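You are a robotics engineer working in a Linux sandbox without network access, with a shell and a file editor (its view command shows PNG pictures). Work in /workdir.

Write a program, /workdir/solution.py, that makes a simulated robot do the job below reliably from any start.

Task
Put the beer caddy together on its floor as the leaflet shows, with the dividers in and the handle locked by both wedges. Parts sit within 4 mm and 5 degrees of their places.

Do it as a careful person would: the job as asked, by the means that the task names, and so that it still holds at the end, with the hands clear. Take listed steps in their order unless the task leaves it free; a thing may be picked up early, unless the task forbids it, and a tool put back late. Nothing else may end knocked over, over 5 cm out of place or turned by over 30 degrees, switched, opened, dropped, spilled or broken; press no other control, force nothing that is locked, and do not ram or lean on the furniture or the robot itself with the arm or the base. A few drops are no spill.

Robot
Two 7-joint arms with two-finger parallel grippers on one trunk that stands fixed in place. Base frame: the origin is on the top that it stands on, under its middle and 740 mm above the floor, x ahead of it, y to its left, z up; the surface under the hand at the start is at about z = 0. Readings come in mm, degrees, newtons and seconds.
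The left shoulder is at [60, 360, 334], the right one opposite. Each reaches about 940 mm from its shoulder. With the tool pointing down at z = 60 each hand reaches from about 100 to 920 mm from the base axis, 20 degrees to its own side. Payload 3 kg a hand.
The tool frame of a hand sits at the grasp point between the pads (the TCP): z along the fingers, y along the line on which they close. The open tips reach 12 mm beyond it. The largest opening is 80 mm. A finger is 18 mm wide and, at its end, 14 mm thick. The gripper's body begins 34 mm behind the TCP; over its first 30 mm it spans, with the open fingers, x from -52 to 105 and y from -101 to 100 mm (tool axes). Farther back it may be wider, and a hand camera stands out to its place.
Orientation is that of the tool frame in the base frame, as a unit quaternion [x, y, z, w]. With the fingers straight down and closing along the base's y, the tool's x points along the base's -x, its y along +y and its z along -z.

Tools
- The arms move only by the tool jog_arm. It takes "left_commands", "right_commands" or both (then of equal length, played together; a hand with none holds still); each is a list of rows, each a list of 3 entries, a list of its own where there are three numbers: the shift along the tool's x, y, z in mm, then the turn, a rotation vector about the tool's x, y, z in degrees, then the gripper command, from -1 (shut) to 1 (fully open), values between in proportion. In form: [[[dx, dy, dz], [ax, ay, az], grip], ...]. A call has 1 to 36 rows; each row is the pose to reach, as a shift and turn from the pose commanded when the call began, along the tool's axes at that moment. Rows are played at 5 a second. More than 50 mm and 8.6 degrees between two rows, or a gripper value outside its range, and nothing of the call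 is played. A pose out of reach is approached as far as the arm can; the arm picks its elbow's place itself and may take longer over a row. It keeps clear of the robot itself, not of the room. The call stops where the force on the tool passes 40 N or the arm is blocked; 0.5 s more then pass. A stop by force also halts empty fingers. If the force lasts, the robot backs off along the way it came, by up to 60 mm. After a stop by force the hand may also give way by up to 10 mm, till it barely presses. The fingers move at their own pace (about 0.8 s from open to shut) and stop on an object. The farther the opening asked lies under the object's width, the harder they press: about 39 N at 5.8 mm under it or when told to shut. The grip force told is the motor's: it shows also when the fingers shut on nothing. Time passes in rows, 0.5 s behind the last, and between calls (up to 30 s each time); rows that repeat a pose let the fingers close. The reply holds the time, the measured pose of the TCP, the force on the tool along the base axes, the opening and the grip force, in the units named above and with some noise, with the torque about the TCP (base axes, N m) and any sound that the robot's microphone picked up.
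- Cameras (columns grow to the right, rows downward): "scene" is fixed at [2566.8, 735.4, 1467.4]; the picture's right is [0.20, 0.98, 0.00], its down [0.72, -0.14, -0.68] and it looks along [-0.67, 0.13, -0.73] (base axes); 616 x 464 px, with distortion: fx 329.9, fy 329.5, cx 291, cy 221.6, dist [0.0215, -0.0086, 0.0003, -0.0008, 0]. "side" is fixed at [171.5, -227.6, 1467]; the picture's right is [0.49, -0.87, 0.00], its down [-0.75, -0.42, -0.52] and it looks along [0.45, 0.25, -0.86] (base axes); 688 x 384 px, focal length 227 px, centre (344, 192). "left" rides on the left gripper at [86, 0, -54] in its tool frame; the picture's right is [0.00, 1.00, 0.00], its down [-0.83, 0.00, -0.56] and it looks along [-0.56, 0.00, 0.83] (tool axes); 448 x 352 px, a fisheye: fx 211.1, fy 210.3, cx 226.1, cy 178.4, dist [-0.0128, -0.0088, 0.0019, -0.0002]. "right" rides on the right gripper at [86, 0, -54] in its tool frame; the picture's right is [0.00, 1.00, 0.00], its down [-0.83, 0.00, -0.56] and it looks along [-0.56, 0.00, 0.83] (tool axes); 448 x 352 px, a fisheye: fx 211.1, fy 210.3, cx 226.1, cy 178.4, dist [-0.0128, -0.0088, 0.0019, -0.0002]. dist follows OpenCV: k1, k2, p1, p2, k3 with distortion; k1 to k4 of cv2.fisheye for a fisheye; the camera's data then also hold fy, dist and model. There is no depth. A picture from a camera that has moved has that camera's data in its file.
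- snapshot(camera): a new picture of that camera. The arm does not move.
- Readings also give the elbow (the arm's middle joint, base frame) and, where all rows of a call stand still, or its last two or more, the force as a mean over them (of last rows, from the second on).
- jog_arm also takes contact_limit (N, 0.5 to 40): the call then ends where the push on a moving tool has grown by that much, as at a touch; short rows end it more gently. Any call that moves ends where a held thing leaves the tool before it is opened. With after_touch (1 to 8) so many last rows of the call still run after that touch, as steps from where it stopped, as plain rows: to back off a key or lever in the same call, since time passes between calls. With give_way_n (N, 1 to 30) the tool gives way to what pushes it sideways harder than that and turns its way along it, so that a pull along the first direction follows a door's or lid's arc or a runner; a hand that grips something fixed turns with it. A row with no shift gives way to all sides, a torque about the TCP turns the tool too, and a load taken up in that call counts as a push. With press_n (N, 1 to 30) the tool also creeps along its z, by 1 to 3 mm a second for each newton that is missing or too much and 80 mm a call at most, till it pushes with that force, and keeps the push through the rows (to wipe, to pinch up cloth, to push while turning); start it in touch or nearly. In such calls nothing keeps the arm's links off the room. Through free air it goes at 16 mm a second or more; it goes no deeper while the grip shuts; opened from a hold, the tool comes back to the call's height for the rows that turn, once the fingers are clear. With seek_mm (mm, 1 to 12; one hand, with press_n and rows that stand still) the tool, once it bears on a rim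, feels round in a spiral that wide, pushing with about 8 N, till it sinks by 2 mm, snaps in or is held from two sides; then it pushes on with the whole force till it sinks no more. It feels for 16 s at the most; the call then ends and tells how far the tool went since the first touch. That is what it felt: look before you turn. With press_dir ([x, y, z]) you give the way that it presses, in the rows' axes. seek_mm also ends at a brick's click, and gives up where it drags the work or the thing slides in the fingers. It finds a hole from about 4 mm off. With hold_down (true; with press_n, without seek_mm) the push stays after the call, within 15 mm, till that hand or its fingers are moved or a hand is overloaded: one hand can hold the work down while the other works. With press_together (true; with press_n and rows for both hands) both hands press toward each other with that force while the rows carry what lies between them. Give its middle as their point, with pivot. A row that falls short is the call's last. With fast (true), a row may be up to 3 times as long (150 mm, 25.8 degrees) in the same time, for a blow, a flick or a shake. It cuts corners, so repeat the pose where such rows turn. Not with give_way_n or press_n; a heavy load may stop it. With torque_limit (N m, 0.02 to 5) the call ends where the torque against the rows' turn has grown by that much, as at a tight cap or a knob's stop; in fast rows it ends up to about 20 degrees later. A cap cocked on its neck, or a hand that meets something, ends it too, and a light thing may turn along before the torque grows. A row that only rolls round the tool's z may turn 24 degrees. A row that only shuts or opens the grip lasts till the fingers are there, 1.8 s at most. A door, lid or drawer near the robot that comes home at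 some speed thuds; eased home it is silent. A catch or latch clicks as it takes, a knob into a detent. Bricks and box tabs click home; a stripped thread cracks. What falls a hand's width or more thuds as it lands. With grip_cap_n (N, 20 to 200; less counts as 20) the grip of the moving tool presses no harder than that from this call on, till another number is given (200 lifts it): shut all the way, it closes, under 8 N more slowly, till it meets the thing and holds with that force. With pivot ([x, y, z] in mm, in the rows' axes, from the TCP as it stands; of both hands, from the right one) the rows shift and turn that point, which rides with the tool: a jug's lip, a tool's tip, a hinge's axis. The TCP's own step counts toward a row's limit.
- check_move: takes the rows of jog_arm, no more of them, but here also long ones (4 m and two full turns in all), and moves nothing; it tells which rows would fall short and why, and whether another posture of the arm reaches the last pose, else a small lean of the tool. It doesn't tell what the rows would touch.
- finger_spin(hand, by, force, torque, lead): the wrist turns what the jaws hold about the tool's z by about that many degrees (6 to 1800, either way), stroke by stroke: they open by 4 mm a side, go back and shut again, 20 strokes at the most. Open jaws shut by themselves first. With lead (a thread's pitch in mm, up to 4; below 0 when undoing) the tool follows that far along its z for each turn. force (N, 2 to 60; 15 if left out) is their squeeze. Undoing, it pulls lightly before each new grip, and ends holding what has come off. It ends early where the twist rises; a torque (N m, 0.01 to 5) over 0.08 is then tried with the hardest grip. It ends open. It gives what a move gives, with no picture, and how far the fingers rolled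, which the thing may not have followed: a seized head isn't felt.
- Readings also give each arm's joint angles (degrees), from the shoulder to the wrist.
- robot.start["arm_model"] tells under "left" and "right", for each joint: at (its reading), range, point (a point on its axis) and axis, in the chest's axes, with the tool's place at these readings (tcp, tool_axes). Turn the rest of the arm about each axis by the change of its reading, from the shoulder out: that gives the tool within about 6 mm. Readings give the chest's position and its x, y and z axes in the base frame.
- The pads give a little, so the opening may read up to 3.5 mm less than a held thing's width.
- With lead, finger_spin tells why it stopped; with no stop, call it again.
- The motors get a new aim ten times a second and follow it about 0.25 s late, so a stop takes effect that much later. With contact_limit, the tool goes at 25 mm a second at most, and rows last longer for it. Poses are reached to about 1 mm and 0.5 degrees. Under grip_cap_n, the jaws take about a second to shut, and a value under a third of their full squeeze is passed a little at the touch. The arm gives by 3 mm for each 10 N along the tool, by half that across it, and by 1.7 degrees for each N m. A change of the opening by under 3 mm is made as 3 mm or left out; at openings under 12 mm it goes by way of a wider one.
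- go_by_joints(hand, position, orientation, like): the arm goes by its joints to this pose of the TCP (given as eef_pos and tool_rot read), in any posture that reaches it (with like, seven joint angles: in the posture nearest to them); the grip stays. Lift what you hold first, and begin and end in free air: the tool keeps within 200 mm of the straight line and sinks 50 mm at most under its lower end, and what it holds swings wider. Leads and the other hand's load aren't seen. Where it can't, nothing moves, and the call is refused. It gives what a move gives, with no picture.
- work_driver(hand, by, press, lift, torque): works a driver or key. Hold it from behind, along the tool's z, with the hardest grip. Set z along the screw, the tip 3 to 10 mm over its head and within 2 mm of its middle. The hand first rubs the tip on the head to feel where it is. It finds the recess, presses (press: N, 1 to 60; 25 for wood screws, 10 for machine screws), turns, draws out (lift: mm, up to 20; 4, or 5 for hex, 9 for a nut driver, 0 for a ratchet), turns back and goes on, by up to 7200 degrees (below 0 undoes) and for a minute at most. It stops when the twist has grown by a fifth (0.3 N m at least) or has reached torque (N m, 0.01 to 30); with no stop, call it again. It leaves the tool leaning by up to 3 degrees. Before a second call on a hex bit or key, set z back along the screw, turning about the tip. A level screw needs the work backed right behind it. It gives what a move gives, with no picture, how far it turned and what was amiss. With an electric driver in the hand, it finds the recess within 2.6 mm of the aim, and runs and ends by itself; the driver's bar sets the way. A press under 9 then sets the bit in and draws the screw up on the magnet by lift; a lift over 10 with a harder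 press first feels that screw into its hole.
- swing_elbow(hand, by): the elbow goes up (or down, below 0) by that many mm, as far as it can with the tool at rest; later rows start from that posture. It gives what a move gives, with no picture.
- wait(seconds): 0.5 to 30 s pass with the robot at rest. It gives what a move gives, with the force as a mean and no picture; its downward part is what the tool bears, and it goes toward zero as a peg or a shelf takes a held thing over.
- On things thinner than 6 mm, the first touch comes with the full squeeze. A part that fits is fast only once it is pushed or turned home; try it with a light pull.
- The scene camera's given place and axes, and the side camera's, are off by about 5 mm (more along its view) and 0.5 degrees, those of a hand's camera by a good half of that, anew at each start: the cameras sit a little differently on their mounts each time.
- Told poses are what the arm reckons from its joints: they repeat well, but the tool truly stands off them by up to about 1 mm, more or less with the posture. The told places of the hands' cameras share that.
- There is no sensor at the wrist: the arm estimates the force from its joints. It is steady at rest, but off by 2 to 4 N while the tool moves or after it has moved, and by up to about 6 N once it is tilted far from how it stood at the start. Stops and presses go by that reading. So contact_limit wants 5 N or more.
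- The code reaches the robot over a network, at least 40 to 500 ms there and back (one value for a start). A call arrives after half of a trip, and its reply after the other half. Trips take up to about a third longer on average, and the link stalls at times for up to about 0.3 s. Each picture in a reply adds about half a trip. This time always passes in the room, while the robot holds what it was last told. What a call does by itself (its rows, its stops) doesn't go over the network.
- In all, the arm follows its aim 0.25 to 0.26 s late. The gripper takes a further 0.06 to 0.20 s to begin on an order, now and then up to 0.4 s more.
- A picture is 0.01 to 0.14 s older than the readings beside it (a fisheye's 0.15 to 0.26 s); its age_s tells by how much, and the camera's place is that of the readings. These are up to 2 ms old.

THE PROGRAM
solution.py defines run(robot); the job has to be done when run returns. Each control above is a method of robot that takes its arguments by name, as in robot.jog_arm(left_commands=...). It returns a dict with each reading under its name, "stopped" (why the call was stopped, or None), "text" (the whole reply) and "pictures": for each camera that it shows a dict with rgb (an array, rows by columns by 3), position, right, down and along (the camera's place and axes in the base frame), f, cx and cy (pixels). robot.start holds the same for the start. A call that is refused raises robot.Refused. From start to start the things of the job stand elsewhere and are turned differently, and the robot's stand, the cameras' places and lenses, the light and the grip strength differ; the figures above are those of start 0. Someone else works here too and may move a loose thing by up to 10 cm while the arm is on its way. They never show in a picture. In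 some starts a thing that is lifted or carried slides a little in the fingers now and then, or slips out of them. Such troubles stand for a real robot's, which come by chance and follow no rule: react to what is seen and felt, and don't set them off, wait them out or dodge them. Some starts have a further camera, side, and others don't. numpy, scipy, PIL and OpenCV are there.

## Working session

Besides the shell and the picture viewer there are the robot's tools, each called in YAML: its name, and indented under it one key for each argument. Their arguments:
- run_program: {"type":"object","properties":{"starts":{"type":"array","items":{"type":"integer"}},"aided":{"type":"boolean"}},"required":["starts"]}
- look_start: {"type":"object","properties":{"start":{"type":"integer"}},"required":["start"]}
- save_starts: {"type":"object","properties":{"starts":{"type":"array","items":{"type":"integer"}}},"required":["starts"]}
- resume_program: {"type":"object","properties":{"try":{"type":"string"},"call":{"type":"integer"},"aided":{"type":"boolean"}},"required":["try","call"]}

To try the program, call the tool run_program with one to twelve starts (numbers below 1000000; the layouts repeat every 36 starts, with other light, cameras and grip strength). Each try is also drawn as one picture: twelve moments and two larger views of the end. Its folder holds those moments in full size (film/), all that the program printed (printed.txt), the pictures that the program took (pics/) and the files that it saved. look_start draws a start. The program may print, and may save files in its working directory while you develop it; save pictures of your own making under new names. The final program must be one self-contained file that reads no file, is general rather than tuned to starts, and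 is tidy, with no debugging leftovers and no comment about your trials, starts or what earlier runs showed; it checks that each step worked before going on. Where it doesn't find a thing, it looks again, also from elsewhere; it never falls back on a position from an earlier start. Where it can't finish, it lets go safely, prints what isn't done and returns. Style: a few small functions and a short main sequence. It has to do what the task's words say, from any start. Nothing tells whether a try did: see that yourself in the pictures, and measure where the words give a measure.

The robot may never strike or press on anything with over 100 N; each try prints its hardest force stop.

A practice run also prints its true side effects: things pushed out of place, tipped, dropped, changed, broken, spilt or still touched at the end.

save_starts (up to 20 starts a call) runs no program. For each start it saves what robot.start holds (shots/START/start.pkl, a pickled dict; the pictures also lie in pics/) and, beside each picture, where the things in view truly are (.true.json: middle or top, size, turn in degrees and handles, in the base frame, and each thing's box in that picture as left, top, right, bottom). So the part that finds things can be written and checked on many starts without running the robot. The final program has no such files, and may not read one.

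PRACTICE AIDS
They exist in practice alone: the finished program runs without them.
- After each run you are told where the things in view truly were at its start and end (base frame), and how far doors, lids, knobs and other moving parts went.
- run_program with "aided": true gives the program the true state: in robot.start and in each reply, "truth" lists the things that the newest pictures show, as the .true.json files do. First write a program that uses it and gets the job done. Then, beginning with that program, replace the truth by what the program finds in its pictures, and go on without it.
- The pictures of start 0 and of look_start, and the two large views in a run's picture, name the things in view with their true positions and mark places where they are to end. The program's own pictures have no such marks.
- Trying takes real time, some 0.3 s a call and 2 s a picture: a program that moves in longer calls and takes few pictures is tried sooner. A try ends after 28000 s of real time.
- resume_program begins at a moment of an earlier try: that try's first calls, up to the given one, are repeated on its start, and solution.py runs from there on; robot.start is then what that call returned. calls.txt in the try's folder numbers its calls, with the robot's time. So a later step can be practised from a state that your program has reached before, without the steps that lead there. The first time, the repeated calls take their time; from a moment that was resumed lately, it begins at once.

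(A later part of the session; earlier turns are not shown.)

```bash
cd /workdir && cat src/d_arms.py src/e_plan.py
```

```text
# ---------------------------------------------------------------- arms

CAMERA_IN_TOOL = frame(86, 0, -54, ry=-34.2) @ frame(rz=90)
WIDE = 80
FAR = 35
MARGIN = 25
WALL_BEHIND_FLOOR = 370
DETOURS = [(50, 0, 0), (120, 0, 0), (0, 0, 35), (0, 0, 70), (0, 0, 160), (0, 0, 300), (0, 100, 100), (150, 80, 150), (0, 220, 200)]
PARKED = combinations((0, 20), [-40], [0], (105, 85), [0], [60], [-45]).T


def gaps(points, bodies, radii=0):
    """For each row of points or balls: its least distance from the bodies, as far as that is below FAR."""
    reach, axes = FAR + float(np.max(radii)), points.reshape(-1, 3).T.astype(np.float32, order="C")
    gap = np.full(axes.shape[1], reach)
    for body in bodies:
        skin = body.skin.T.astype(np.float32, order="C")
        near = np.flatnonzero(((axes > (skin - reach).min(1, keepdims=True)) & (axes < (skin + reach).max(1, keepdims=True))).all(0))
        if len(near):
            gap[near] = np.minimum(gap[near], body.distance(axes[:, near].T))
    return (gap.reshape(points.shape[:2]) - radii).min(1)


def bounds(points, bodies, radii=0):
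    """For each row of points or balls: its least distance from the bodies, the table, the trunk and the wall."""
    x, y, z = np.moveaxis(points, -1, 0)
    wall = [y - body.place[1] + WALL_BEHIND_FLOOR for body in bodies if body.shape is FLOOR]
    shoulders = np.maximum(np.hypot(x - 60, np.minimum(np.abs(y) - 290, 0)) - 68, z - 450) + 1000 * np.any(radii)
    fixed = np.min([z, np.hypot(x + z / 6, y) - 55, shoulders, *wall], 0) - radii
    return np.minimum(fixed.min(1), gaps(points, bodies, radii))


def clearance(points, centres, radii, bodies):
    return np.minimum(bounds(points, bodies), bounds(centres, bodies, radii))


@cache
def hand_skin(opening):
    return np.concatenate([body.skin for body in hand_bodies(np.eye(4), opening)])


class Arm:
    """One arm: its readings, what it holds, and its moves."""

    def __init__(self, robot, side, scene):
        self.robot, self.side, self.scene, self.other = robot, side, scene, None
        self.chain, self.mount = Chain(robot.start, side), Mount()
        self.sign = np.sign(self.chain.shoulder[1])
        self.opening, self.load, self.grip, self.failures = WIDE, None, None, 0
        self.read(robot.start)
        self.aim = self.tool

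    def told(self, reply):
        return rigid(Rotation.from_quat(reply[f"{self.side}_tool_rot"]).as_matrix(), reply[f"{self.side}_eef_pos"])

    def read(self, reply):
        self.tool = self.told(reply)
        self.joints = np.array(reply[f"{self.side}_joint angles"])
        self.force = np.array(reply[f"{self.side}_contact_force"])
        self.width = reply[f"{self.side}_grip_width"]
        if self.load and self.width < 1:
            self.load = None
            raise Trouble("the part slipped out of the fingers")
        if self.load:
            self.load.pose = self.tool @ self.grip

    def hold(self, part):
        """From now on the part rides with the hand, as it lies now."""
        self.load, self.grip = part, inv(self.tool) @ part.pose

    def varied(self, costs):
        """Costs, shuffled the more the more often the step has failed, so that it is tried in another way."""
        return costs + 1.5 * self.failures * np.random.default_rng(self.failures).random(len(costs))

    def settle(self):
        """Waits till the pictures show the arms at rest."""
        reply = self.robot.wait(seconds=0.5)
        self.read(reply)
        self.other.read(reply)

    def look(self):
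        picture = self.robot.snapshot(camera=self.side)["pictures"][self.side]
        return View(picture, self.mount, [Body(WRIST, self.other.tool)] + hand_bodies(self.tool, self.width) + hand_bodies(self.other.tool, self.other.width))

    def jog(self, tools, **options):
        """Plays tool poses as rows; False if the robot stopped on the way."""
        for rows in np.array_split(tools, len(tools) // 20 + 1):
            commands = [[step[:3], step[3:], 2 * self.opening / WIDE - 1] for step in to_step(self.aim, rows).tolist()]
            reply = self.robot.jog_arm(**{f"{self.side}_commands": commands}, **options)
            way = np.concatenate([between(a, b, 0.1, 0.1) for a, b in zip([self.aim, *rows], rows)])
            off = norm(way[:, :3, 3] - reply[f"{self.side}_eef_pos"])
            self.aim = way[off.argmin() if reply["stopped"] or off[-1] > 10 else -1]
            self.read(reply)
            if off[-1] > 10 and not reply["stopped"] or reply["stopped"] and (not options or off.min() > 3):
                self.aim = self.tool
            if reply["stopped"] or off[-1] > 10:
                return False
        return True

    def move(self, *tools, stride=20, **options):
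        """Goes straight from pose to pose, so many mm a row."""
        return self.jog(np.concatenate([between(a, b, stride, min(stride, 7)) for a, b in zip([self.aim, *tools], tools)]), **options)

    def fingers(self, opening):
        self.opening = opening
        if opening:
            self.load = None
        self.move(self.aim)

    def swing(self, joints):
        """Goes to a posture, all joints in step; a way that bends far is done in halves."""
        way = np.linspace(self.joints, joints, 11)
        tools = self.chain.forward(way)[0]
        places, short = tools[:, :3, 3], np.abs(joints - self.joints).max() < 12
        straight = norm(places - np.linspace(*places[::10], 11)).max() < 120 and places[:, 2].min() > places[::10, 2].min() - 30
        if (straight or short) and self.go_by_joints(tools[-1], joints):
            if np.abs(joints - self.joints).max() > 45:
                self.go_by_joints(tools[0], way[0])
                raise Trouble(f"the {self.side} arm took another posture")
        elif not short:
            self.swing(way[5])
            self.swing(joints)
        elif not self.move(tools[-1]):
            raise Trouble(f"the {self.side} arm may not go there")

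    def go_by_joints(self, tool, joints):
        """False if the robot refuses."""
        try:
            reply = self.robot.go_by_joints(hand=self.side, position=tool[:3, 3].tolist(), like=joints.tolist(),
                                            orientation=Rotation.from_matrix(tool[:3, :3]).as_quat().tolist())
        except self.robot.Refused:
            return False
        arrived = max(apart(tool, self.told(reply))) < 5
        self.aim = tool if arrived else self.told(reply)
        self.read(reply)
        if not arrived:
            raise Trouble(f"the {self.side} arm was stopped on its way")
        return True

    def extent(self, joints):
        """For rows of joint angles: points on the hand and its load, and the centres and radii of the arm's balls."""
        skin = hand_skin(round(self.width))
        skin = np.r_[skin, placed(self.grip, self.load.shape.skin)] if self.load else skin
        return placed(self.chain.forward(joints)[0], skin), *self.chain.balls(joints)

    def elbow_room(self, joints, postures):
        """For rows of joint angles: the least distance from the other arm in any of its postures."""
        points, centres, radii = self.extent(joints)
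        radii = radii - MARGIN * (norm(centres[0] - self.chain.shoulder) < 110)
        hands = [body for tool in self.other.chain.forward(postures)[0] for body in hand_bodies(tool, self.other.width)]
        return np.min([gaps(points, hands), gaps(centres, hands, radii),
                       self.other.chain.distance(postures, points[:, ::5]),
                       self.other.chain.distance(postures, centres, radii)], 0)

    def room(self, joints, avoid=()):
        """For rows of joint angles: the free space round the arm; the other one counts as it stands and in these postures."""
        return np.minimum(clearance(*self.extent(joints), [body for body in self.scene if body is not self.load]),
                          self.elbow_room(joints, np.array([self.other.joints, *avoid])))

    def collides(self, tools, bodies):
        """Whether the hand or the arm would touch the bodies at any of these poses close by."""
        centres, radii = self.chain.balls(self.chain.solve(tools, self.joints)[0])
        return min(*gaps(placed(tools, hand_skin(round(self.width))), bodies), *gaps(centres, bodies, radii)) < -2

    def route(self, goal, margin=MARGIN):
        """The quickest clear chain of postures that ends in the goal; empty if there is none."""
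        ends = np.array([self.joints, goal])
        tight = self.room(ends)
        if tight[1] <= 0:
            return []

        def roomy(joints):
            return self.room(joints) >= np.minimum(tight - 0.2 * np.abs(tight) - 2 + np.abs(joints[:, None] - ends) @ SWEEP / 60, margin).min(1)

        def clear(a, b):
            way = np.linspace(a, b, int(np.abs(a - b) @ SWEEP / 20) + 2)
            return roomy(way[::5]).all() and roomy(way).all()

        if clear(*ends):
            return ends[1:]
        nodes = self.stations(ends)
        nodes = np.r_[ends, nodes[roomy(nodes)]]
        times, checked = np.abs(nodes[:, None] - nodes).max(2) + 30, set()
        for _ in range(300):
            before, path = dijkstra(times, indices=1, return_predecessors=True)[1], [0]
            while before[path[-1]] >= 0:
                path.append(before[path[-1]])
            legs = [leg for leg in zip(path, path[1:]) if leg not in checked]
            if not path[1:]:
                break
            if not legs:
                return nodes[path[1:]]
            checked.add(legs[0])
            if not clear(*nodes[list(legs[0])]):
                times[legs[0]] = times[legs[0][::-1]] = 0
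        return self.route(goal, 10) if margin > 10 else []

    def stations(self, ends):
        """Postures round the way between two: with the hand higher up, drawn back or anyhow."""
        way = np.linspace(*ends, 5).repeat(len(DETOURS), 0)
        tools = self.chain.forward(way)[0]
        back, near, up = np.tile(DETOURS, (5, 1)).T
        tools[:, :3, 3] += near[:, None] * unit((self.chain.shoulder - tools[:, :3, 3]) * (1, 1, 0))
        found = self.chain.solve(frame(z=up) @ tools @ frame(z=-back), way)[0]
        found = np.r_[found, np.random.default_rng(0).normal(found.repeat(2, 0), 15)]
        return found[(self.chain.spare(found).min(1) > 4) & (self.chain.strain(found) < 2)]

    def go(self, goal):
        """Goes to a posture; False if there is no clear way."""
        route = self.route(goal)
        for joints in route:
            self.swing(joints)
        return len(route) > 0

    def travel(self, goal, then=()):
        """Goes to a posture; the other arm first makes way if it is near that one or those that are to follow."""
        postures = np.array([goal, *then])
        crowded = self.elbow_room(np.r_[postures, np.linspace(self.joints, goal, 6)[1:]], self.other.joints[None]).min() < MARGIN
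        if crowded or not self.go(goal):
            self.other.make_way(postures)
            if not self.go(goal):
                raise Trouble(f"there is no clear way for the {self.side} arm")

    def reach(self, postures, costs=0, avoid=()):
        """Goes to the best of the postures that leaves room, also for those postures of the other arm; False if there is none."""
        costs = costs + self.chain.strain(postures) + np.abs(postures - self.joints).max(1, initial=0) / 300
        failed = []
        for goal in postures[np.argsort(self.varied(costs))]:
            if all(np.abs(goal - other).max() > 30 for other in failed) and self.room(goal[None], avoid)[0] > MARGIN:
                if self.go(goal):
                    return True
                failed.append(goal)
        return False

    def park(self, avoid=()):
        return self.reach(np.r_[PARKED, np.where(np.arange(7) < 6, PARKED, self.joints)], avoid=avoid)

    def make_way(self, avoid=()):
        """Parks if the hand is empty; the other arm goes first if it shuts this one in."""
        if not self.load and not self.park(avoid):
            self.other.park()
            self.park(avoid)

    def face(self, pose, target, distance, sides, slant, lowest=0, avoid=(), rolls=(0,)):
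        """Turns the camera on a target in the pose's axes, as nearly as it can from one of those sides and that slant from the vertical."""
        scale, side, lean, roll = combinations((0.85, 1, 1.2, 1.5), np.min(sides) + np.arange(0, 360, 20), range(-30, 16, 15), rolls)
        turn = np.abs((side[:, None] - sides + 180) % 360 - 180).min(1)
        tools = pose @ frame(*target, rx=180, rz=side) @ frame(ry=-slant - lean) @ frame(z=-distance * scale, rz=90 + roll)
        bodies = self.scene + [Body(shape, self.other.tool) for shape in (PALM, WRIST)]
        hidden = np.any([body.hides(pose[:3] @ (*target, 1), tools[:, :3, 3], -1) for body in bodies if body is not self.other.load], 0)
        tools = tools @ inv(CAMERA_IN_TOOL)
        high = placed(tools, hand_skin(WIDE))[..., 2].min(1) > lowest
        index, postures = self.chain.postures(tools[high])
        return self.reach(postures, ((4 * np.log(scale)) ** 2 + (turn / 30) ** 2 + (lean / 14) ** 2 + 12 * hidden)[high][index], avoid)


# ---------------------------------------------------------------- grasps

def grasps(places, tilts, rolls=(0,), turn=0, stance=frame()):
    """Tool poses on a part and their costs, from places (x, z, cost) and tilts in and out of the part's plane."""
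    rows = [(*place, *rest) for place, *rest in product(places, tilts, rolls, (0, 180))]
    x, z, cost, tilt, roll, side = np.array(rows).T
    poses = inv(stance) @ frame(x, 0, z, rx=roll, rz=turn) @ frame(ry=tilt) @ frame(rx=180, rz=side)
    return poses, cost + (tilt / 40) ** 2 + np.abs(roll) / 3


def joined(*choices):
    return [np.concatenate(part) for part in zip(*choices)]


def both(*values):
    return [sign * value for value in values for sign in ((1, -1) if value else (1,))]


GRASPS = {
    PANEL: grasps([(8, 128, 0)], both(0, 10, 20, 30, 38)),
    SLAT: grasps([(x, 6, abs(x) / 60) for x in both(0, 29, 64)] + [(x, 12, 4) for x in both(95)],
                 both(0, 8, 16, 25, 35, 45), both(0, 8, 16)),
    LONG: grasps([(x, z, abs(x) / 60 + z / 8 - 4) for x in both(0, 9, 18, 52, 85) for z in (38, 43)], both(0, 4, 8, 12, 16, 25)),
    SHORT: grasps([(x, 32, 0) for x in both(54)], both(0, 10, 20, 28, 34, 40), both(0, 6, 12, 18, 23, 28, 33)),
    HANDLE: grasps([(x, z, z / 4 + abs(x) / 100) for x in both(20, 105, 129) for z in (6, 10)], both(0, 15, 25, 35, 45)),
    WEDGE: joined(grasps([(0, 17, 0)], both(0, 4, 8, 12, 16, 19, 22, 26), turn=90), grasps([(-5.5, 19, 0)], [0], stance=frame(rx=180))),
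}
PRESSES = {
    PANEL: grasps([(2, 159, 0)], both(0, 10)),
    SLAT: grasps([(x, 31, abs(x) / 10) for x in both(0, 25)], both(0, 10, 16)),
    LONG: grasps([(x, 65, abs(x) / 10) for x in both(0, 9, 18)], both(0, 4, 8, 12)),
    SHORT: grasps([(x, 62, abs(x) / 10) for x in both(0, 12)], both(0, 10), both(0, 8, 16), turn=90),
    WEDGE: grasps([(1, 49, 0)], both(0, 10), both(0, 8), turn=90),
}
BESIDE = grasps([(22.8, 14.5, 0)], [8], both(0, 8, 16))
MIDDLE = grasps([(x, 6, 0) for x in both(20)], both(0, 15))
FALLEN = grasps([(x, z, z / 4 + abs(x) / 60) for x in both(0, 35, 65, 96) for z in (5, 9, 12)], both(0, 15, 30, 45), stance=frame(rx=90))
SPARE = {PANEL: 38, SLAT: 13, LONG: 43, SHORT: 33, HANDLE: 8, WEDGE: 13}
BACK = frame(z=-60)
LIFT = frame(z=50)
Hold = namedtuple("Hold", "cost arm part pose grasp joints")


def width(shape, grasp):
    return np.abs(nearest_axis(grasp[:3, 1])) @ (shape.high - shape.low)


def gape(shape, grasp):
    """The opening with which the fingers come to a part and leave it."""
    return width(shape, grasp) + SPARE[shape]


def square(grasps):
    return np.abs(grasps[:, :3, 1]).max(1) > 0.9999


def squared(grasp):
    """The grasp once the pads have turned the part flat between them."""
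    closing = grasp[:3, 1]
    return rigid(Rotation.align_vectors([nearest_axis(closing)], [closing])[0].as_matrix() @ grasp[:3, :3], grasp[:3, 3])


def way_back(stops):
    """The axis of the goal that points to where the part comes from."""
    return nearest_axis(stops[0, :3, 3])


def holds(arm, part, pose, stops=None, choice=None, shut=False):
    """The grasps, best first, with which the arm can lift the part from the pose, or bring it there by way of the stops."""
    poses, costs = choice or GRASPS[part.shape]
    if stops is None:
        tools = np.stack([pose @ poses @ BACK, pose @ poses, LIFT @ pose @ poses], 1)
    else:
        tools = pose @ stops[[0, -2, -1]] @ poses[:, None]
        behind = poses[:, :3, 3] @ way_back(stops) > (part.shape.skin @ way_back(stops)).max() - 40
        in_sight = arm.sign * tools[:, 0, 1, 2] < (0.45 if choice else 0.3)
        costs = np.where(behind & in_sight & (square(poses) | bool(choice)), costs, np.inf)
    skin = hand_skin(0 if shut else gape(part.shape, poses[0]))
    bodies = [body for body in arm.scene if body is not part]
    points = placed(tools[:, 1 if stops is None else 2], skin)
    free = np.isfinite(costs) & (np.minimum(gaps(placed(poses, skin), [Body(part.shape, np.eye(4))]), bounds(points, bodies)) > 0.5)
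    index, joints = arm.chain.postures(tools[free, 0], both(0, 20, 45, 70))
    index, chain = np.flatnonzero(free)[index], joints[:, None]
    for k in (1, 2):
        joints, solved = arm.chain.solve(tools[index, k], chain[:, -1])
        index, chain = index[solved], np.concatenate([chain, joints[:, None]], 1)[solved]
    balls = arm.chain.balls(chain.reshape(-1, 7))
    room = clearance(placed(tools[index].reshape(-1, 4, 4), skin[skin[:, 2] < -20]), *balls, bodies)
    room = np.minimum(room, arm.other.chain.distance(PARKED[:1], *balls) - 8).reshape(-1, 3).min(1)
    costs = arm.varied(costs)[index] + arm.chain.strain(chain.reshape(-1, 7)).reshape(-1, 3).max(1) + 12 / room.clip(0.1)
    best = {}
    for k in np.argsort(costs):
        if room[k] > 2:
            best.setdefault(index[k], Hold(costs[k], arm, part, pose, poses[index[k]], chain[k]))
    return list(best.values())


def as_held(arm):
    """The grasps that equal the one with which the arm holds its load; a wedge in the very fingertips tilts too easily."""
    poses = arm.load.shape.twins @ inv(arm.grip)
    return poses, np.where((poses[:, 2, 3] > 30) & (arm.load.shape is WEDGE), np.inf, 0)


def side_by_side(shape, grasp, others, margin=8):
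    """Which of the other grasps leave room beside a hand that holds the part with the first one."""
    hand = hand_bodies(grasp, gape(shape, grasp)) + [Body(WRIST, grasp)]
    return gaps(placed(others, np.r_[hand_skin(gape(shape, grasp)), WRIST.skin]), hand) > margin


def next_grasps(arm, grasp, puts):
    """What the other hand is to grip next, None for nothing, so that this grasp leads to one of the puts; cheapest first."""
    found = []
    for put in puts[:16]:
        shape = put.part.shape
        wanted = shape.twins @ put.grasp
        if put.arm is not arm:
            found += [(put.cost + 2, other) for other in wanted[side_by_side(shape, grasp, wanted)]]
        elif (np.add(*apart(grasp, wanted)) < 3).any():
            found.append((put.cost, None))
    for put in [] if found else puts[:3]:
        poses, costs = GRASPS[shape]
        poses = (HALF_TURNS[:, None] @ poses[square(poses) & (costs < 4)]).reshape(-1, 4, 4)
        poses = thinned(poses[shape.distance(poses[:, :3, 3]) < 0], 60)
        poses = poses[side_by_side(shape, grasp, poses)]
        for wanted in shape.twins @ put.grasp:
            found += [(put.cost + 6, other) for other in poses[side_by_side(shape, wanted, poses)]]
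    return sorted(found, key=lambda choice: choice[0])


def meetings(giver, grasp, centre):
    """Postures of both arms, the best first, in which the other hand can go for the giver's load with that grasp."""
    taker = giver.other
    heading, dip, spin = combinations((-50, -25, 0, 25), (0, 20, 40, 60), range(0, 360, 45))
    parts = frame(rz=taker.sign * (90 + heading)) @ frame(ry=90 + dip) @ frame(rz=spin) @ giver.grip
    parts[:, :3, 3] = centre
    givers, first = giver.chain.postures(parts @ inv(giver.grip))
    takers, second = taker.chain.postures(parts @ grasp)
    backed, solved = taker.chain.solve(parts[takers] @ grasp @ BACK, second)
    bodies = [body for body in giver.scene if body is not giver.load]
    solved &= clearance(*taker.extent(backed), bodies) > MARGIN
    costs = giver.varied(giver.chain.strain(first))[:, None] + taker.chain.strain(second) + taker.chain.strain(backed)
    pairs = np.argwhere((givers[:, None] == takers) & solved & (clearance(*giver.extent(first), bodies) > MARGIN)[:, None])
    for i, j in sorted(pairs, key=lambda pair: costs[tuple(pair)]):
        if taker.elbow_room(np.array([second[j], backed[j]]), first[[i]]).min() > 8:
            yield first[i], backed[j]
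```

```bash
cd /workdir && sed -n 1,235p src/f_job.py
```

```text
# ---------------------------------------------------------------- the leaflet's steps

# goals: the part's pose on the caddy's floor, or equal ones; stops: the poses on its way in, seen from the goal;
# watch: target, distance, sides and slant for the other hand's camera, in the goal's axes.
Step = namedtuple("Step", "name shape goals stops watch")
LAY_READY = Step("handle", HANDLE, frame(-10, 194, rz=(0, 180)), frame(z=(50, 0.5)), ((0, 0, 30), 300, (-90, 90), 55))
STEPS = [
    *(Step("end panel", PANEL, [frame(108 * end, 0, 134, rz=90 * end)], frame(z=(55, 23, 7, -0.5)),
           ((0, 8, -84), 240, 90 - 45 * end, 50)) for end in (1, -1)),
    *(Step("slat", SLAT, [frame(0, 71.5 * side, z, rz=90 - 90 * side)], frame(z=(245 - z, 192 - z, 155 - z, 138 - z, -0.5)),
           ((0, 0, 120 - z), 280, (-90, 90), 58)) for z in (28, 66, 104) for side in (-1, 1)),
    Step("long divider", LONG, frame(0, 0, 51, rz=(0, 180)),
         frame((0, 0, 0, 2.8, 0.8), (70, 0, 0, 0, 0), (255, 130, 14, 5.5, -0.5), ry=(0, 0, 2.5, 2.5, 0)), ((0, 0, 80), 270, (-90, 90), 60)),
    *(Step("short divider", SHORT, [frame(34 * end, 0, 54, rz=90 * end)], frame(z=(150, 120, 92, 75, 34)),
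           ((0, 0, 86), 280, (40, 140), 50)) for end in (1, -1)),
    Step("handle", HANDLE, [frame(0, 0, 243.2)], frame((-265, -260, -236, -48, -22, 0), 0, (25, 0, 0, 0, 0, 0)), ((-114, 0, 0), 200, 300, 65)),
    *(Step("wedge", WEDGE, [frame(124.8 * end, 0, 253.5, rz=90 - 90 * end)], frame((4, 3, 2), 0, (75, 35, 22)),
           ((0, 0, 9), 190, (-40, 40), 65)) for end in (-1, 1)),
]
KIT = {LEAFLET: 1, PANEL: 2, HANDLE: 1, SLAT: 6, LONG: 1, SHORT: 2, WEDGE: 2}
FROM_ABOVE = {"left": [((200, -40, 60), 430, 125, 35), ((-220, -40, 60), 450, 80, 35), ((-200, 0, 60), 430, 10, 25)],
              "right": [((-250, 0, 60), 420, 60, 15), ((220, -30, 60), 430, 200, 30), ((320, 0, 40), 390, 150, 22)]}
FROM_NEAR = {"left": [((x, -30, 0), 250, side, 30) for x, side in ((-60, 20), (0, 90), (60, 160))],
             "right": [((x, -30, 0), 250, side, 30) for x, side in ((0, 270), (60, 180), (-40, 90))]}
MOUNT_ERROR = (4, 4, 6, 0.6, 0.6, 0.6)
ARM_ERROR = (0.5, 0.5, 0.5, 0.1, 0.1, 0.1)
NUDGES = 0.5 * np.array([(0, 0, 0), (0, 0, 0), (0, 1, 0), (0, -1, 0), (1, 0, 1), (-1, 0, -1), (0, 2, 0), (0, -2, 0), (2, 0, 2), (-2, 0, -2)])
FAR_HOLE = ((102, 0, 0), 200, 240, 65)
FACE_ON = ((0, 0, 0), 240, (-90, 90), 85)
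HANDLE_END = ((135, 0, 12), 190, (-55, 55), 55)
WEDGE_SIDE = ((125, 0, 12), 170, (-80, 80), 70)
CAUGHT = {PANEL: 6, SLAT: 5, LONG: 3.2, SHORT: 5, HANDLE: 6, WEDGE: 4}
LEANS = {PANEL: (frame(z=-127), 4), LONG: (frame(z=-48), 13)}
SWINGS = (-9, 9, -7, 5.5, -4, 3, -2, 1, 0)
SHOVES = (4.5, 4, 2.3)


def stances(shape, fallen=False):
    """How a thing stands on the table or in its rack; a slat that has fallen may lie flat on either."""
    if shape is LEAFLET:
        return [frame(z=138, rx=30.2)]
    flat = frame(z=(4.5, 13, 21), rx=90) if fallen and shape is SLAT else []
    return [frame(z=shape.high[2] + (0 if shape in (FLOOR, HANDLE) else 3.7)), *flat]


def short_of(part, pose, way):
    """How far any point of the part is still back from a pose, on the way by which it comes in."""
    return ((placed(inv(pose) @ part.pose, part.shape.skin) - part.shape.skin) @ way).max()


def settle_lean(body, upright, views, scene):
    """Finds out how a board leans that stands loosely on its foot."""
    body.pose = upright
    if body.shape in LEANS:
        foot, most = LEANS[body.shape]
        for angles in (np.linspace(0, most, 11), (0, most / 30)):
            settle_on(body, body.pose @ foot @ frame(rx=both(*angles)) @ inv(foot), views, scene)


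def best(holds_found):
    return sorted(holds_found, key=lambda hold: hold.cost)


def come_to(holds_found):
    """Brings a free hand before the best of the holds, with the other arm parked; gives that hold."""
    for hold in best(hold for hold in holds_found if not hold.arm.load):
        hold.arm.other.park(hold.joints)
        hold.arm.travel(hold.joints[0], hold.joints)
        return hold
    raise Trouble("no free hand reaches the part")


class Job:
    """The two arms, and what they know of the table."""

    def __init__(self, robot):
        self.scene, self.built, self.homes, self.floor, self.source = [], [], {}, None, None
        self.left, self.right = self.arms = [Arm(robot, side, self.scene) for side in ("left", "right")]
        self.left.other, self.right.other = self.right, self.left

    def look(self, *arms):
        arms[0].settle()
        return [arm.look() for arm in arms]

    def find_floor(self):
        for arm in self.arms:
            arm.move(frame(z=max(450 - arm.aim[2, 3], 0)) @ arm.aim, stride=40)
        views = self.look(*self.arms)
        found = Search(views, (550, -50), (330, 450)).find(FLOOR, stances(FLOOR), [], 1)
        if not found:
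            raise Trouble("the caddy's floor is not in sight")
        self.floor = found[0]
        self.floor.pose = self.floor.pose @ frame(rz=0 if self.floor.pose[0, 0] > 0 else 180)
        self.scene[:] = self.built[:] = [self.floor]
        return views

    def calibrate(self, views):
        """Fits the cameras' mounts together with the parts."""
        bodies = [body for body in self.scene if body.shape is not LEAFLET]
        loose = {arm.mount: MOUNT_ERROR for arm in self.arms} | {body: resting(body) for body in bodies}
        self.floor.pose = frame(*self.floor.place[:2], rz=to_step(np.eye(4), self.floor.pose)[5]) @ stances(FLOOR)[0]
        loose[self.floor] = (8, 8, 0.1, 0.02, 0.02, 2)
        fit(views, bodies, self.scene, loose, (5, 4, 3, 2, 1.5))
        fit(views, bodies, self.scene, loose | {view: ARM_ERROR for view in views}, (1.5, 1, 1))

    def lacking(self, shape):
        return KIT[shape] - sum(body.shape is shape for body in self.scene)

    def search(self, views, shapes):
        """Adds to the scene what it still lacks of these shapes."""
        search = Search(views, self.floor.place + (10, -45, 0), (400, 260))
        for shape in filter(self.lacking, shapes):
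            self.scene += search.find(shape, stances(shape, self.left.failures), self.scene, self.lacking(shape))

    def tour(self, sights, lowest):
        """Pictures of points that are given in the axes of the caddy's floor, taken from above that height."""
        views = []
        for arm in self.arms:
            for sight in sights[arm.side]:
                if arm.face(self.floor.pose, *sight, lowest):
                    views += self.look(arm)
            arm.park()
        return views

    def survey(self):
        views = self.find_floor()
        self.right.park()
        for sights, lowest, shapes in ((FROM_ABOVE, 330, (LEAFLET, PANEL)), (FROM_NEAR, 130, KIT)):
            views += self.tour(sights, lowest)
            self.calibrate(views)
            self.search(views, shapes)
        self.calibrate(views)

    def look_again(self):
        """Forgets the loose things that are no longer where they were, and searches for what is lacking."""
        views = self.tour(FROM_ABOVE, 330)
        fit(views, self.built, self.scene, {view: ARM_ERROR for view in views}, (1.5, 1))
        for body in [body for body in self.scene if body not in self.built]:
            if support(body, views, self.scene) < 0.8:
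                fit(views, [body], self.scene, {body: (2, 2, 0.3, 0.1, 0.1, 1)}, (2, 1))
                print('again', body.place, round(support(body, views, self.scene), 2))
            if support(body, views, self.scene) < (0.78 if body.shape in (SLAT, HANDLE) else 0.4):
                self.scene.remove(body)
        self.search(views, KIT)
        if any(map(self.lacking, KIT)):
            self.search(views + self.tour(FROM_NEAR, 130), KIT)

    def puts(self, step, part, arms, choice=None):
        """The holds with which the arms can put the part in."""
        return best(hold for arm in arms for goal in self.floor.pose @ step.goals for hold in holds(arm, part, goal, step.stops, choice))

    def choose(self, step):
        """The best hold for picking up a part for the step."""
        parts = [body for body in self.scene if body.shape is step.shape and body not in self.built]
        if not parts:
            raise Trouble(f"no {step.name} is in sight")
        puts, plans = self.puts(step, parts[0], self.arms), []
        picks = (holds(arm, part, part.pose, choice=FALLEN if part.fallen else None) for part, arm in product(parts, self.arms))
        for pick in best(sum(picks, [])):
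            if not puts or plans and pick.cost + puts[0].cost > plans[0].cost:
                break
            costs = [cost for cost, _ in next_grasps(pick.arm, squared(pick.grasp), puts)]
            plans = best(plans + [pick._replace(cost=pick.cost + min(costs, default=np.inf))])
        if not plans or plans[0].cost == np.inf:
            raise Trouble(f"no {step.name} can be gripped")
        return plans[0]

    def pick(self, hold):
        arm, part, swing = hold.arm, hold.part, 100 / hold.part.shape.high[0]
        arm.travel(hold.joints[0], hold.joints)
        y, yaw = combinations(range(-9, 10), swing * np.arange(-4, 4.1, 0.8))
        views, others, spread = self.look(arm), set(self.scene) - {part}, (swing / 3, 1, 0.3, 0.5, 0.1, swing)
        seen = best_match(part.shape, part.pose[None], views, others, spread, [FLIP], -1)
        share = support(seen, views, others)
        seen = best_match(part.shape, part.pose @ frame(y=y, rz=yaw), views, others, spread, [FLIP], share + 0.1) or seen
        if support(seen, views, others) < 0.4 - 0.03 * arm.failures or norm(seen.place - part.place) > 6 and not arm.failures:
            raise Trouble("the part is no longer where it was seen")
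        print('pick', arm.side, part.place, 'moved', to_step(part.pose, seen.pose))
        grasp = FLIP @ hold.grasp if apart(part.pose, seen.pose)[1] > 90 else hold.grasp
        self.source = part.pose = seen.pose
        self.grab(arm, part, grasp)
        arm.grip = inv(squared(inv(self.source) @ arm.aim))
        arm.move(LIFT @ arm.aim, stride=6)
        return arm

    def grab(self, arm, part, grasp):
        """Shuts the fingers on a part; if their tips meet a rack on the last few mm, they take it that much higher."""
        arm.opening, tool = gape(part.shape, grasp), part.pose @ grasp
        arm.move(tool @ BACK)
        if not arm.move(tool, contact_limit=10):
            arm.move(arm.aim @ frame(z=-1.5))
        if apart(tool, arm.aim)[0] < 11:
            arm.fingers(0)
            print('width', arm.width, 'force', arm.force)
            if 1 < arm.width < width(part.shape, grasp) + 20:
                return arm.hold(part)
        self.let_go(arm, part)
        raise Trouble("the fingers missed the part")

    def let_go(self, arm, part, *way):
        arm.fingers(gape(part.shape, inv(part.pose) @ arm.tool))
        arm.move(*way or [arm.aim @ BACK], stride=12)
        arm.fingers(WIDE)

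    def watch(self, arm):
        """Pictures from both hands, squared with the caddy; notes how its boards lean and where its handle lies."""
        views = self.look(arm, arm.other)
        loose = {view: ARM_ERROR for view in views}
        for body, home in self.homes.items():
            if body.shape is HANDLE:
                loose[body] = (1, 0.3, 0.1, 0.05, 0.05, 0.1)
            else:
                settle_lean(body, home, views, self.scene)
        fit(views, self.built, self.scene, loose, (3, 2, 1.5, 1))
        return views

    def measure(self, arm, doubt=0.0):
        """Finds out from both cameras how the load lies in the hand; with more doubt it takes more to believe that it has slid."""
        part, views, grasp = arm.load, self.watch(arm), squared(inv(arm.grip))
        expected = part.pose
        part.pose, closing, others = arm.tool @ inv(grasp), np.abs(grasp[:3, 1]), set(self.scene) - {part}
        slid, play, firm = Body(part.shape, part.pose), np.r_[1, 1, 1, 0.05 + closing], np.r_[0.25 + 0.75 * closing, 0.05 + 0.15 * closing]
        fit(views, [part], others, {part: firm}, (2, 1.5, 1))
        fit(views, [slid], others, {slid: play}, (4, 3, 2, 1.5, 1))
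        if (share := support(slid, views, others)) < 0.7:
            x, z, turn = combinations(range(-24, 25, 3), range(-24, 25, 3), both(*range(0, 90 if arm.failures else 19, 3)))
            grips = np.r_[frame(x, 0, z, ry=turn) @ inv(grasp), inv(grasp) @ frame(x=range(-100, 101, 2))]
            grips = grips[part.shape.distance(inv(grips)[:, :3, 3]) < 11]
            slid = best_match(part.shape, arm.tool @ grips, views, others, play, [FLIP] * (part.shape is WEDGE), share + 0.1) or slid
        gain = lead(slid, part, views, others)
        if lead(slid, part, views, others) > doubt:
            part.pose = slid.pose
        fit(views, self.built + [part], self.scene, {part: firm} | {view: ARM_ERROR for view in views}, (1, 1))
```

```bash
cd /workdir && sed -n 236,470p src/f_job.py; cat src/g_main.py src/x_dev.py
```

```text
        print('in hand', round(support(part, views, others), 2), to_step(expected, part.pose), round(gain, 2))
        if support(part, views, others) < 0.33:
            raise Trouble("the part in the hand is not to be made out")
        arm.hold(part)

    def hand_over(self, giver, step):
        taker, part = giver.other, giver.load
        choices = next_grasps(giver, inv(giver.grip), self.puts(step, part, self.arms))
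        centre = self.floor.place + (-60, 70, 430)
        for grasp, *postures in ((grasp, *pair) for _, grasp in choices if grasp is not None for pair in meetings(giver, grasp, centre)):
            giver.travel(postures[0])
            expected = part.pose
            taker.face(expected, *FACE_ON, rolls=range(0, 360, 90))
            self.measure(giver)
            if max(apart(expected, part.pose)) > 5:
                return giver
            taker.travel(postures[1])
            self.grab(taker, part, grasp)
            self.let_go(giver, part)
            giver.park()
            return taker
        raise Trouble("the part cannot be handed over")

    def carry(self, arm, step):
        """Brings the load to the start of its way in, with a grip that suits; gives that hold."""
        for _ in range(5):
            puts = self.puts(step, arm.load, [arm], as_held(arm))
            if not puts:
                arm = self.hand_over(arm, step)
                continue
            arm.grip = inv(puts[0].grasp)
            arm.travel(puts[0].joints[0], puts[0].joints)
            arm.other.face(puts[0].pose, *step.watch, avoid=puts[0].joints)
            self.measure(arm)
            if max(apart(puts[0].grasp, inv(arm.grip))) < 5:
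                return puts[0]
        raise Trouble("no grip on the part lets it go in")

    def sways(self):
        """How far the end panels lean along the caddy, at the height of the handle."""
        return [(panel.pose - home)[:3] @ (0, 0, 109.5, 1) @ self.floor.pose[:3, 0]
                for panel, home in self.homes.items() if panel.shape is PANEL]

    def seat(self, put):
        """The part's goal; that of a wedge moves with the panel and the handle beside it."""
        if put.part.shape is not WEDGE:
            return put.pose
        panel, handle = (to_step(put.pose, body.pose @ inv(home) @ put.pose) for body, home in self.homes.items()
                         if body.shape is not WEDGE and body.distance(put.pose[:3, 3]) < 40)
        return put.pose @ frame((panel[0] + handle[0]) / 2, handle[1])

    def advance(self, put, before, stop, way):
        """Takes the load from one stop to the next; where it catches, it is drawn back and aimed a little aside."""
        arm, part = put.arm, put.part
        for nudge in frame(*(NUDGES * (1 - np.abs(way))).T):
            start, end = tools = self.seat(put) @ nudge @ [before, stop] @ inv(arm.grip)
            if apart(put.grasp, inv(arm.grip))[1] > 12 or arm.collides(tools, self.built):
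                break
            arm.move(start, stride=3)
            free = arm.move(end, stride=max(2, apart(before, stop)[0] / 10), contact_limit=8)
            pressed = arm.force
            self.measure(arm, doubt=0.17)
            lag = short_of(part, self.seat(put) @ stop, way)
            print('stop', stop[:3, 3], 'nudge', nudge[:3, 3], free, pressed, 'lag', lag.round(1), 'sway', np.array(self.sways()), 'off', to_step(self.seat(put) @ stop, part.pose))
            if lag < CAUGHT[part.shape] and np.abs(self.sways()).max(initial=0) < 14:
                return
            arm.move(start, stride=5)
        raise Trouble("the part does not go in")

    def insert(self, put, step):
        """Takes the load along the step's stops and lets go; if it does not go in, it is taken out again."""
        arm, part, back = put.arm, put.part, [put.arm.aim]
        try:
            for before, stop in zip(step.stops, step.stops[1:]):
                if part.shape is HANDLE and apart(before, stop)[0] > 100:
                    arm.other.face(put.pose, *FAR_HOLE, avoid=put.joints)
                self.advance(put, before, stop, way_back(step.stops))
                back.insert(0, arm.aim)
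        except Trouble:
            in_both_holes = part.shape is HANDLE and apart(put.pose, part.pose)[0] < 26
            if arm.load and not in_both_holes:
                arm.move(*back, stride=5)
                raise
        if part.shape is HANDLE:
            arm.move(self.along(max(self.sways(), key=abs, default=0)) @ arm.aim, arm.aim, stride=2, contact_limit=8)
        self.let_go(arm, part, *[] if part.shape is HANDLE else back[-2:])

    def along(self, shift):
        """A shift along the caddy."""
        return frame(*shift * self.floor.pose[:3, 0])

    def check(self, put, way):
        """How far short of its place a part has come to rest."""
        part, views, goal = put.part, self.watch(put.arm), self.seat(put)
        rises = frame(*np.outer(way, np.arange(max(short_of(part, goal, way), 0) + 3)))
        settle_lean(part, goal, views, self.scene)
        settle_on(part, part.pose @ rises, views, self.scene)
        fit(views, [part], self.scene, {part: (1,) * 6}, (1.5, 1, 1))
        print('placed', to_step(goal, part.pose), round(support(part, views, self.scene), 2), np.array(self.sways()))
        return short_of(part, goal, way) if support(part, views, self.scene) > 0.36 else np.inf

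    def press(self, put):
        """Pushes a part down with the tips of the shut fingers; True if they feel it at its place."""
        arm, part, goal = put.arm, put.part, self.seat(put)
        found = holds(arm, part, goal, frame(z=(70, 0)), PRESSES[part.shape], shut=True)
        if not found:
            raise Trouble("there is no room to push the part home")
        arm.fingers(0)
        arm.travel(found[0].joints[0], found[0].joints)
        start, over = arm.aim, goal @ found[0].grasp
        arm.move(frame(z=-14) @ over, stride=3, contact_limit=12)
        depth = over[2, 3] - arm.tool[2, 3] - Body(part.shape, goal).distance(placed(over, hand_skin(0))).min()
        part.pose = frame(z=-depth) @ goal
        print('pressed', arm.force, depth.round(1))
        arm.move(start)
        arm.fingers(WIDE)
        return abs(depth) < 3

    def right_divider(self):
        """Sets the long divider upright if it has come to lean in its groove while nothing crosses it yet."""
        divider, step = self.built[-1], next(step for step in STEPS if step.shape is LONG)
        for _ in range(4):
            if divider.shape is not LONG or apart(self.homes[divider], divider.pose)[1] < 4:
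                return
            print('righting', to_step(self.homes[divider], divider.pose))
            hold = come_to(self.puts(step, divider, self.arms))
            divider.pose, way = hold.pose, hold.pose @ step.stops[:2] @ hold.grasp
            hold.arm.move(*way)
            self.grab(hold.arm, divider, hold.grasp)
            self.let_go(hold.arm, divider, *way[::-1])
            self.watch(hold.arm)

    def place(self, step):
        if step.shape is SHORT:
            self.right_divider()
        if step.shape is WEDGE:
            self.centre_handle()
        arm = next((arm for arm in self.arms if arm.load), None) or self.pick(self.choose(step))
        put = self.carry(arm, step)
        self.insert(put, step)
        if step.shape is not HANDLE and (self.check(put, way_back(step.stops)) > 3 or step.shape is WEDGE) and not self.press(put):
            raise Trouble("the part is not at its place")
        if step is not LAY_READY:
            self.homes[put.part] = put.pose
            self.built.append(put.part)

    def view_ends(self, sight):
        """Pictures of both ends of the handle, one from each hand."""
        for arm, end in zip(self.arms, self.floor.pose @ frame(z=243, rz=(180, 0))):
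            arm.face(end, *sight)
        return self.watch(self.left)

    def centre_handle(self):
        """Slides the handle to the middle, in swings that die away, so that it draws the end panels upright."""
        handle = next(body for body in self.built if body.shape is HANDLE)
        for slack in (3.5, 4, 5, 6):
            views = self.view_ends(HANDLE_END)
            settle_on(handle, handle.pose @ frame(x=both(*np.arange(0, 10, 0.7))), views, self.scene)
            off = to_step(self.homes[handle], handle.pose)[0]
            print('centre', off.round(1), np.array(self.sways()))
            if np.abs([1.7 * off, *self.sways()]).max() < slack:
                return
            hold = come_to(hold for arm in self.arms for hold in holds(arm, handle, handle.pose, choice=MIDDLE))
            self.grab(hold.arm, handle, hold.grasp)
            hold.arm.load, middle = None, self.along(-off) @ hold.arm.aim
            hold.arm.move(*(self.along(shift) @ middle for shift in SWINGS), stride=3, contact_limit=10)
            print('slid', hold.arm.force, apart(middle, hold.arm.aim)[0].round(1))
            hold.arm.move(middle, stride=2)
            self.let_go(hold.arm, handle)
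            handle.pose = self.homes[handle]
        raise Trouble("the handle does not stay in the middle")

    def shove(self, wedge, depth):
        """Pushes the foot of a wedge's head toward its panel, with the side of the shut fingertips."""
        stops = frame((20, 12, -depth), 0, (50, 0, 0))
        hold = come_to(hold for arm in self.arms for hold in holds(arm, wedge, self.homes[wedge], stops, BESIDE, shut=True))
        above, beside, against = hold.pose @ stops @ hold.grasp
        hold.arm.fingers(0)
        if hold.arm.move(beside, contact_limit=8):
            hold.arm.move(against, stride=1, contact_limit=8)
        print('shoved', hold.arm.side, hold.arm.force, to_step(against, hold.arm.tool))
        hold.arm.move(above, stride=8)
        hold.arm.fingers(WIDE)

    def right_wedges(self):
        """Sets the wedges flat against their panels; the shoves get shorter, so that the panels end upright."""
        for wedge, depth in zip(self.built[-2:] * 2, SHOVES):
            self.shove(wedge, depth)
        views = self.view_ends(WEDGE_SIDE)
        for wedge in self.built[-2:]:
            wedge.pose = self.homes[wedge] @ frame(ry=-2)
            fit(views, [wedge], self.scene, {wedge: (1.5, 0.3, 0.5, 0.5, 4, 0.5)})
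            print('wedge', to_step(self.homes[wedge], wedge.pose), round(support(wedge, views, self.scene), 2), np.array(self.sways()))
            if max(apart(self.homes[wedge], wedge.pose)) > 3.5:
                raise Trouble("a wedge does not stand straight")

    def retry(self, action, *details):
        """Does the action; after a trouble it clears the empty hands away, looks again and tries anew."""
        for failures in range(5):
            self.left.failures = self.right.failures = failures
            try:
                if failures:
                    self.withdraw()
                    if self.floor and not (self.left.load or self.right.load):
                        self.look_again()
                return action(*details)
            except Trouble as trouble:
                print('TROUBLE', trouble)
                last = trouble
        raise last

    def withdraw(self):
        for arm in [arm for arm in self.arms if not arm.load]:
            arm.fingers(max(arm.opening, 25))
            arm.make_way()
            arm.fingers(WIDE)

    def set_down(self):
        """Puts a part that is still in a hand back where it came from, or else down where it is."""
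        for arm in [arm for arm in self.arms if arm.load]:
            part = arm.load
            with suppress(Trouble):
                for hold in holds(arm, part, self.source, frame(z=(60, 0)), as_held(arm))[:1]:
                    arm.travel(hold.joints[0], hold.joints)
            with suppress(Trouble):
                arm.move(frame(z=-part.skin[:, 2].min()) @ arm.aim, contact_limit=6)
            self.let_go(arm, part)

    def mount(self, step):
        """Does a step; a handle that no hand can push all the way in is left to be centred from its middle."""
        if step.shape is HANDLE and not self.puts(step, Body(HANDLE, None), self.arms):
            step = step._replace(stops=step.stops[:-1])
        self.retry(self.place, step)


def run(robot):
    job, to_do = Job(robot), list(STEPS)
    try:
        job.retry(job.survey)
        job.mount(LAY_READY)
        while to_do:
            job.mount(to_do[0])
            to_do.pop(0)
        job.retry(job.centre_handle)
        job.retry(job.right_wedges)
    except (Trouble, robot.Refused) as trouble:
        print(f"Stopped because {trouble}. Not done: {', '.join(step.name for step in to_do) or 'squaring handle and wedges'}.")
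    for action in (job.set_down, job.withdraw):
        with suppress(Trouble, robot.Refused):
            action()


import pickle, time, traceback, os
np.set_printoptions(suppress=True, precision=1, linewidth=200, floatmode='fixed')
SHAPES = dict(FLOOR=FLOOR, LEAFLET=LEAFLET, PANEL=PANEL, SLAT=SLAT, LONG=LONG, SHORT=SHORT, HANDLE=HANDLE, WEDGE=WEDGE)
NAME = {v: k for k, v in SHAPES.items()}
def state(job):
    return dict(scene=[(NAME[b.shape], b.pose, b in job.built) for b in job.scene], homes={job.scene.index(b): p for b, p in job.homes.items()},
        arms={a.side: dict(mount=a.mount.pose, aim=a.aim, tool=a.tool, width=a.width, joints=a.joints, opening=a.opening, grip=a.grip, load=job.scene.index(a.load) if a.load in job.scene else None) for a in job.arms})
def restore(job, st):
    for n, p, built in st['scene']:
        b = Body(SHAPES[n], np.array(p)); job.scene.append(b)
        if built: job.built.append(b)
        if n == 'FLOOR': job.floor = b
    job.homes.update({job.scene[k]: p for k, p in st['homes'].items()})
    for a in job.arms:
        d = st['arms'][a.side]; a.mount.pose = np.array(d['mount']); a.opening = d['opening']; a.aim = np.array(d['aim'])
        if d['load'] is not None: a.load = job.scene[d['load']]; a.grip = np.array(d['grip'])
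class Spy:
    def __init__(s, robot): s.robot = robot; s.start = robot.start; s.Refused = robot.Refused; s.log = []; s.job = None
    def __getattr__(s, name):
        def call(**kw):
            e = dict(name=name, kw=kw, state=state(s.job), where=[f.name for f in traceback.extract_stack()[-6:-1]]); s.log.append(e)
            try: r = getattr(s.robot, name)(**kw)
            except s.Refused as x: print('REFUSED', name, x); e['refused'] = str(x); raise
            e['reply'] = r; s.clock = r.get('clock', getattr(s, '__dict__').get('clock'))
            extra = [l for l in r['text'].split('\n') if l and not l.startswith(('left', 'right', 'head pan', 'chest', 'clock', 'hardest', 'stops so'))] if name != 'snapshot' else []
            if extra: print('  #%d' % len(s.log), ' '.join(extra)[:230])
            return r
        return call
_run, _init, _mount, _survey = run, Job.__init__, Job.mount, Job.survey
def run(robot):
    spy = Spy(robot); marks = {}
    def init(job, r):
        _init(job, r); spy.job = job
    def mount(job, step):
        k = next((k for k, s in enumerate(STEPS) if s is step), -1)
        if k in SKIP.get(round(robot.start['left_eef_pos'][0]), ()) or k >= LAST or RESUME and k < FIRST: return
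        if k < 0: print('\nFOUND', [(NAME[b.shape], *b.place.round(1).tolist()) for b in job.scene])
        print(f'== step {k} {step.name} call {len(spy.log)} clock {spy.__dict__.get("clock")} cpu {time.process_time():.0f}'); marks[k] = (sum('reply' in e for e in spy.log), state(job))
        _mount(job, step)
    Job.__init__, Job.mount = init, mount
    if RESUME: Job.survey = lambda job: restore(job, pickle.loads(RESUME))
    try: _run(spy)
    except Exception: print('CRASH', traceback.format_exc()[-900:])
    pickle.dump(dict(log=spy.log, marks=marks), open('log.pkl', 'wb'))
    print('cpu', round(time.process_time()), '\n' + '-' * 2048)
SKIP = {}
_rw = Job.right_wedges
def _creep(job):
    _rw(job)
    job.left.robot.wait(seconds=30)
    views = job.watch(job.left)
    for wedge in job.built[-2:]:
        fit(views, [wedge], job.scene, {wedge: (1.5, 0.3, 0.5, 0.5, 4, 0.5)})
        print('later', to_step(job.homes[wedge], wedge.pose))
Job.right_wedges = _creep
```

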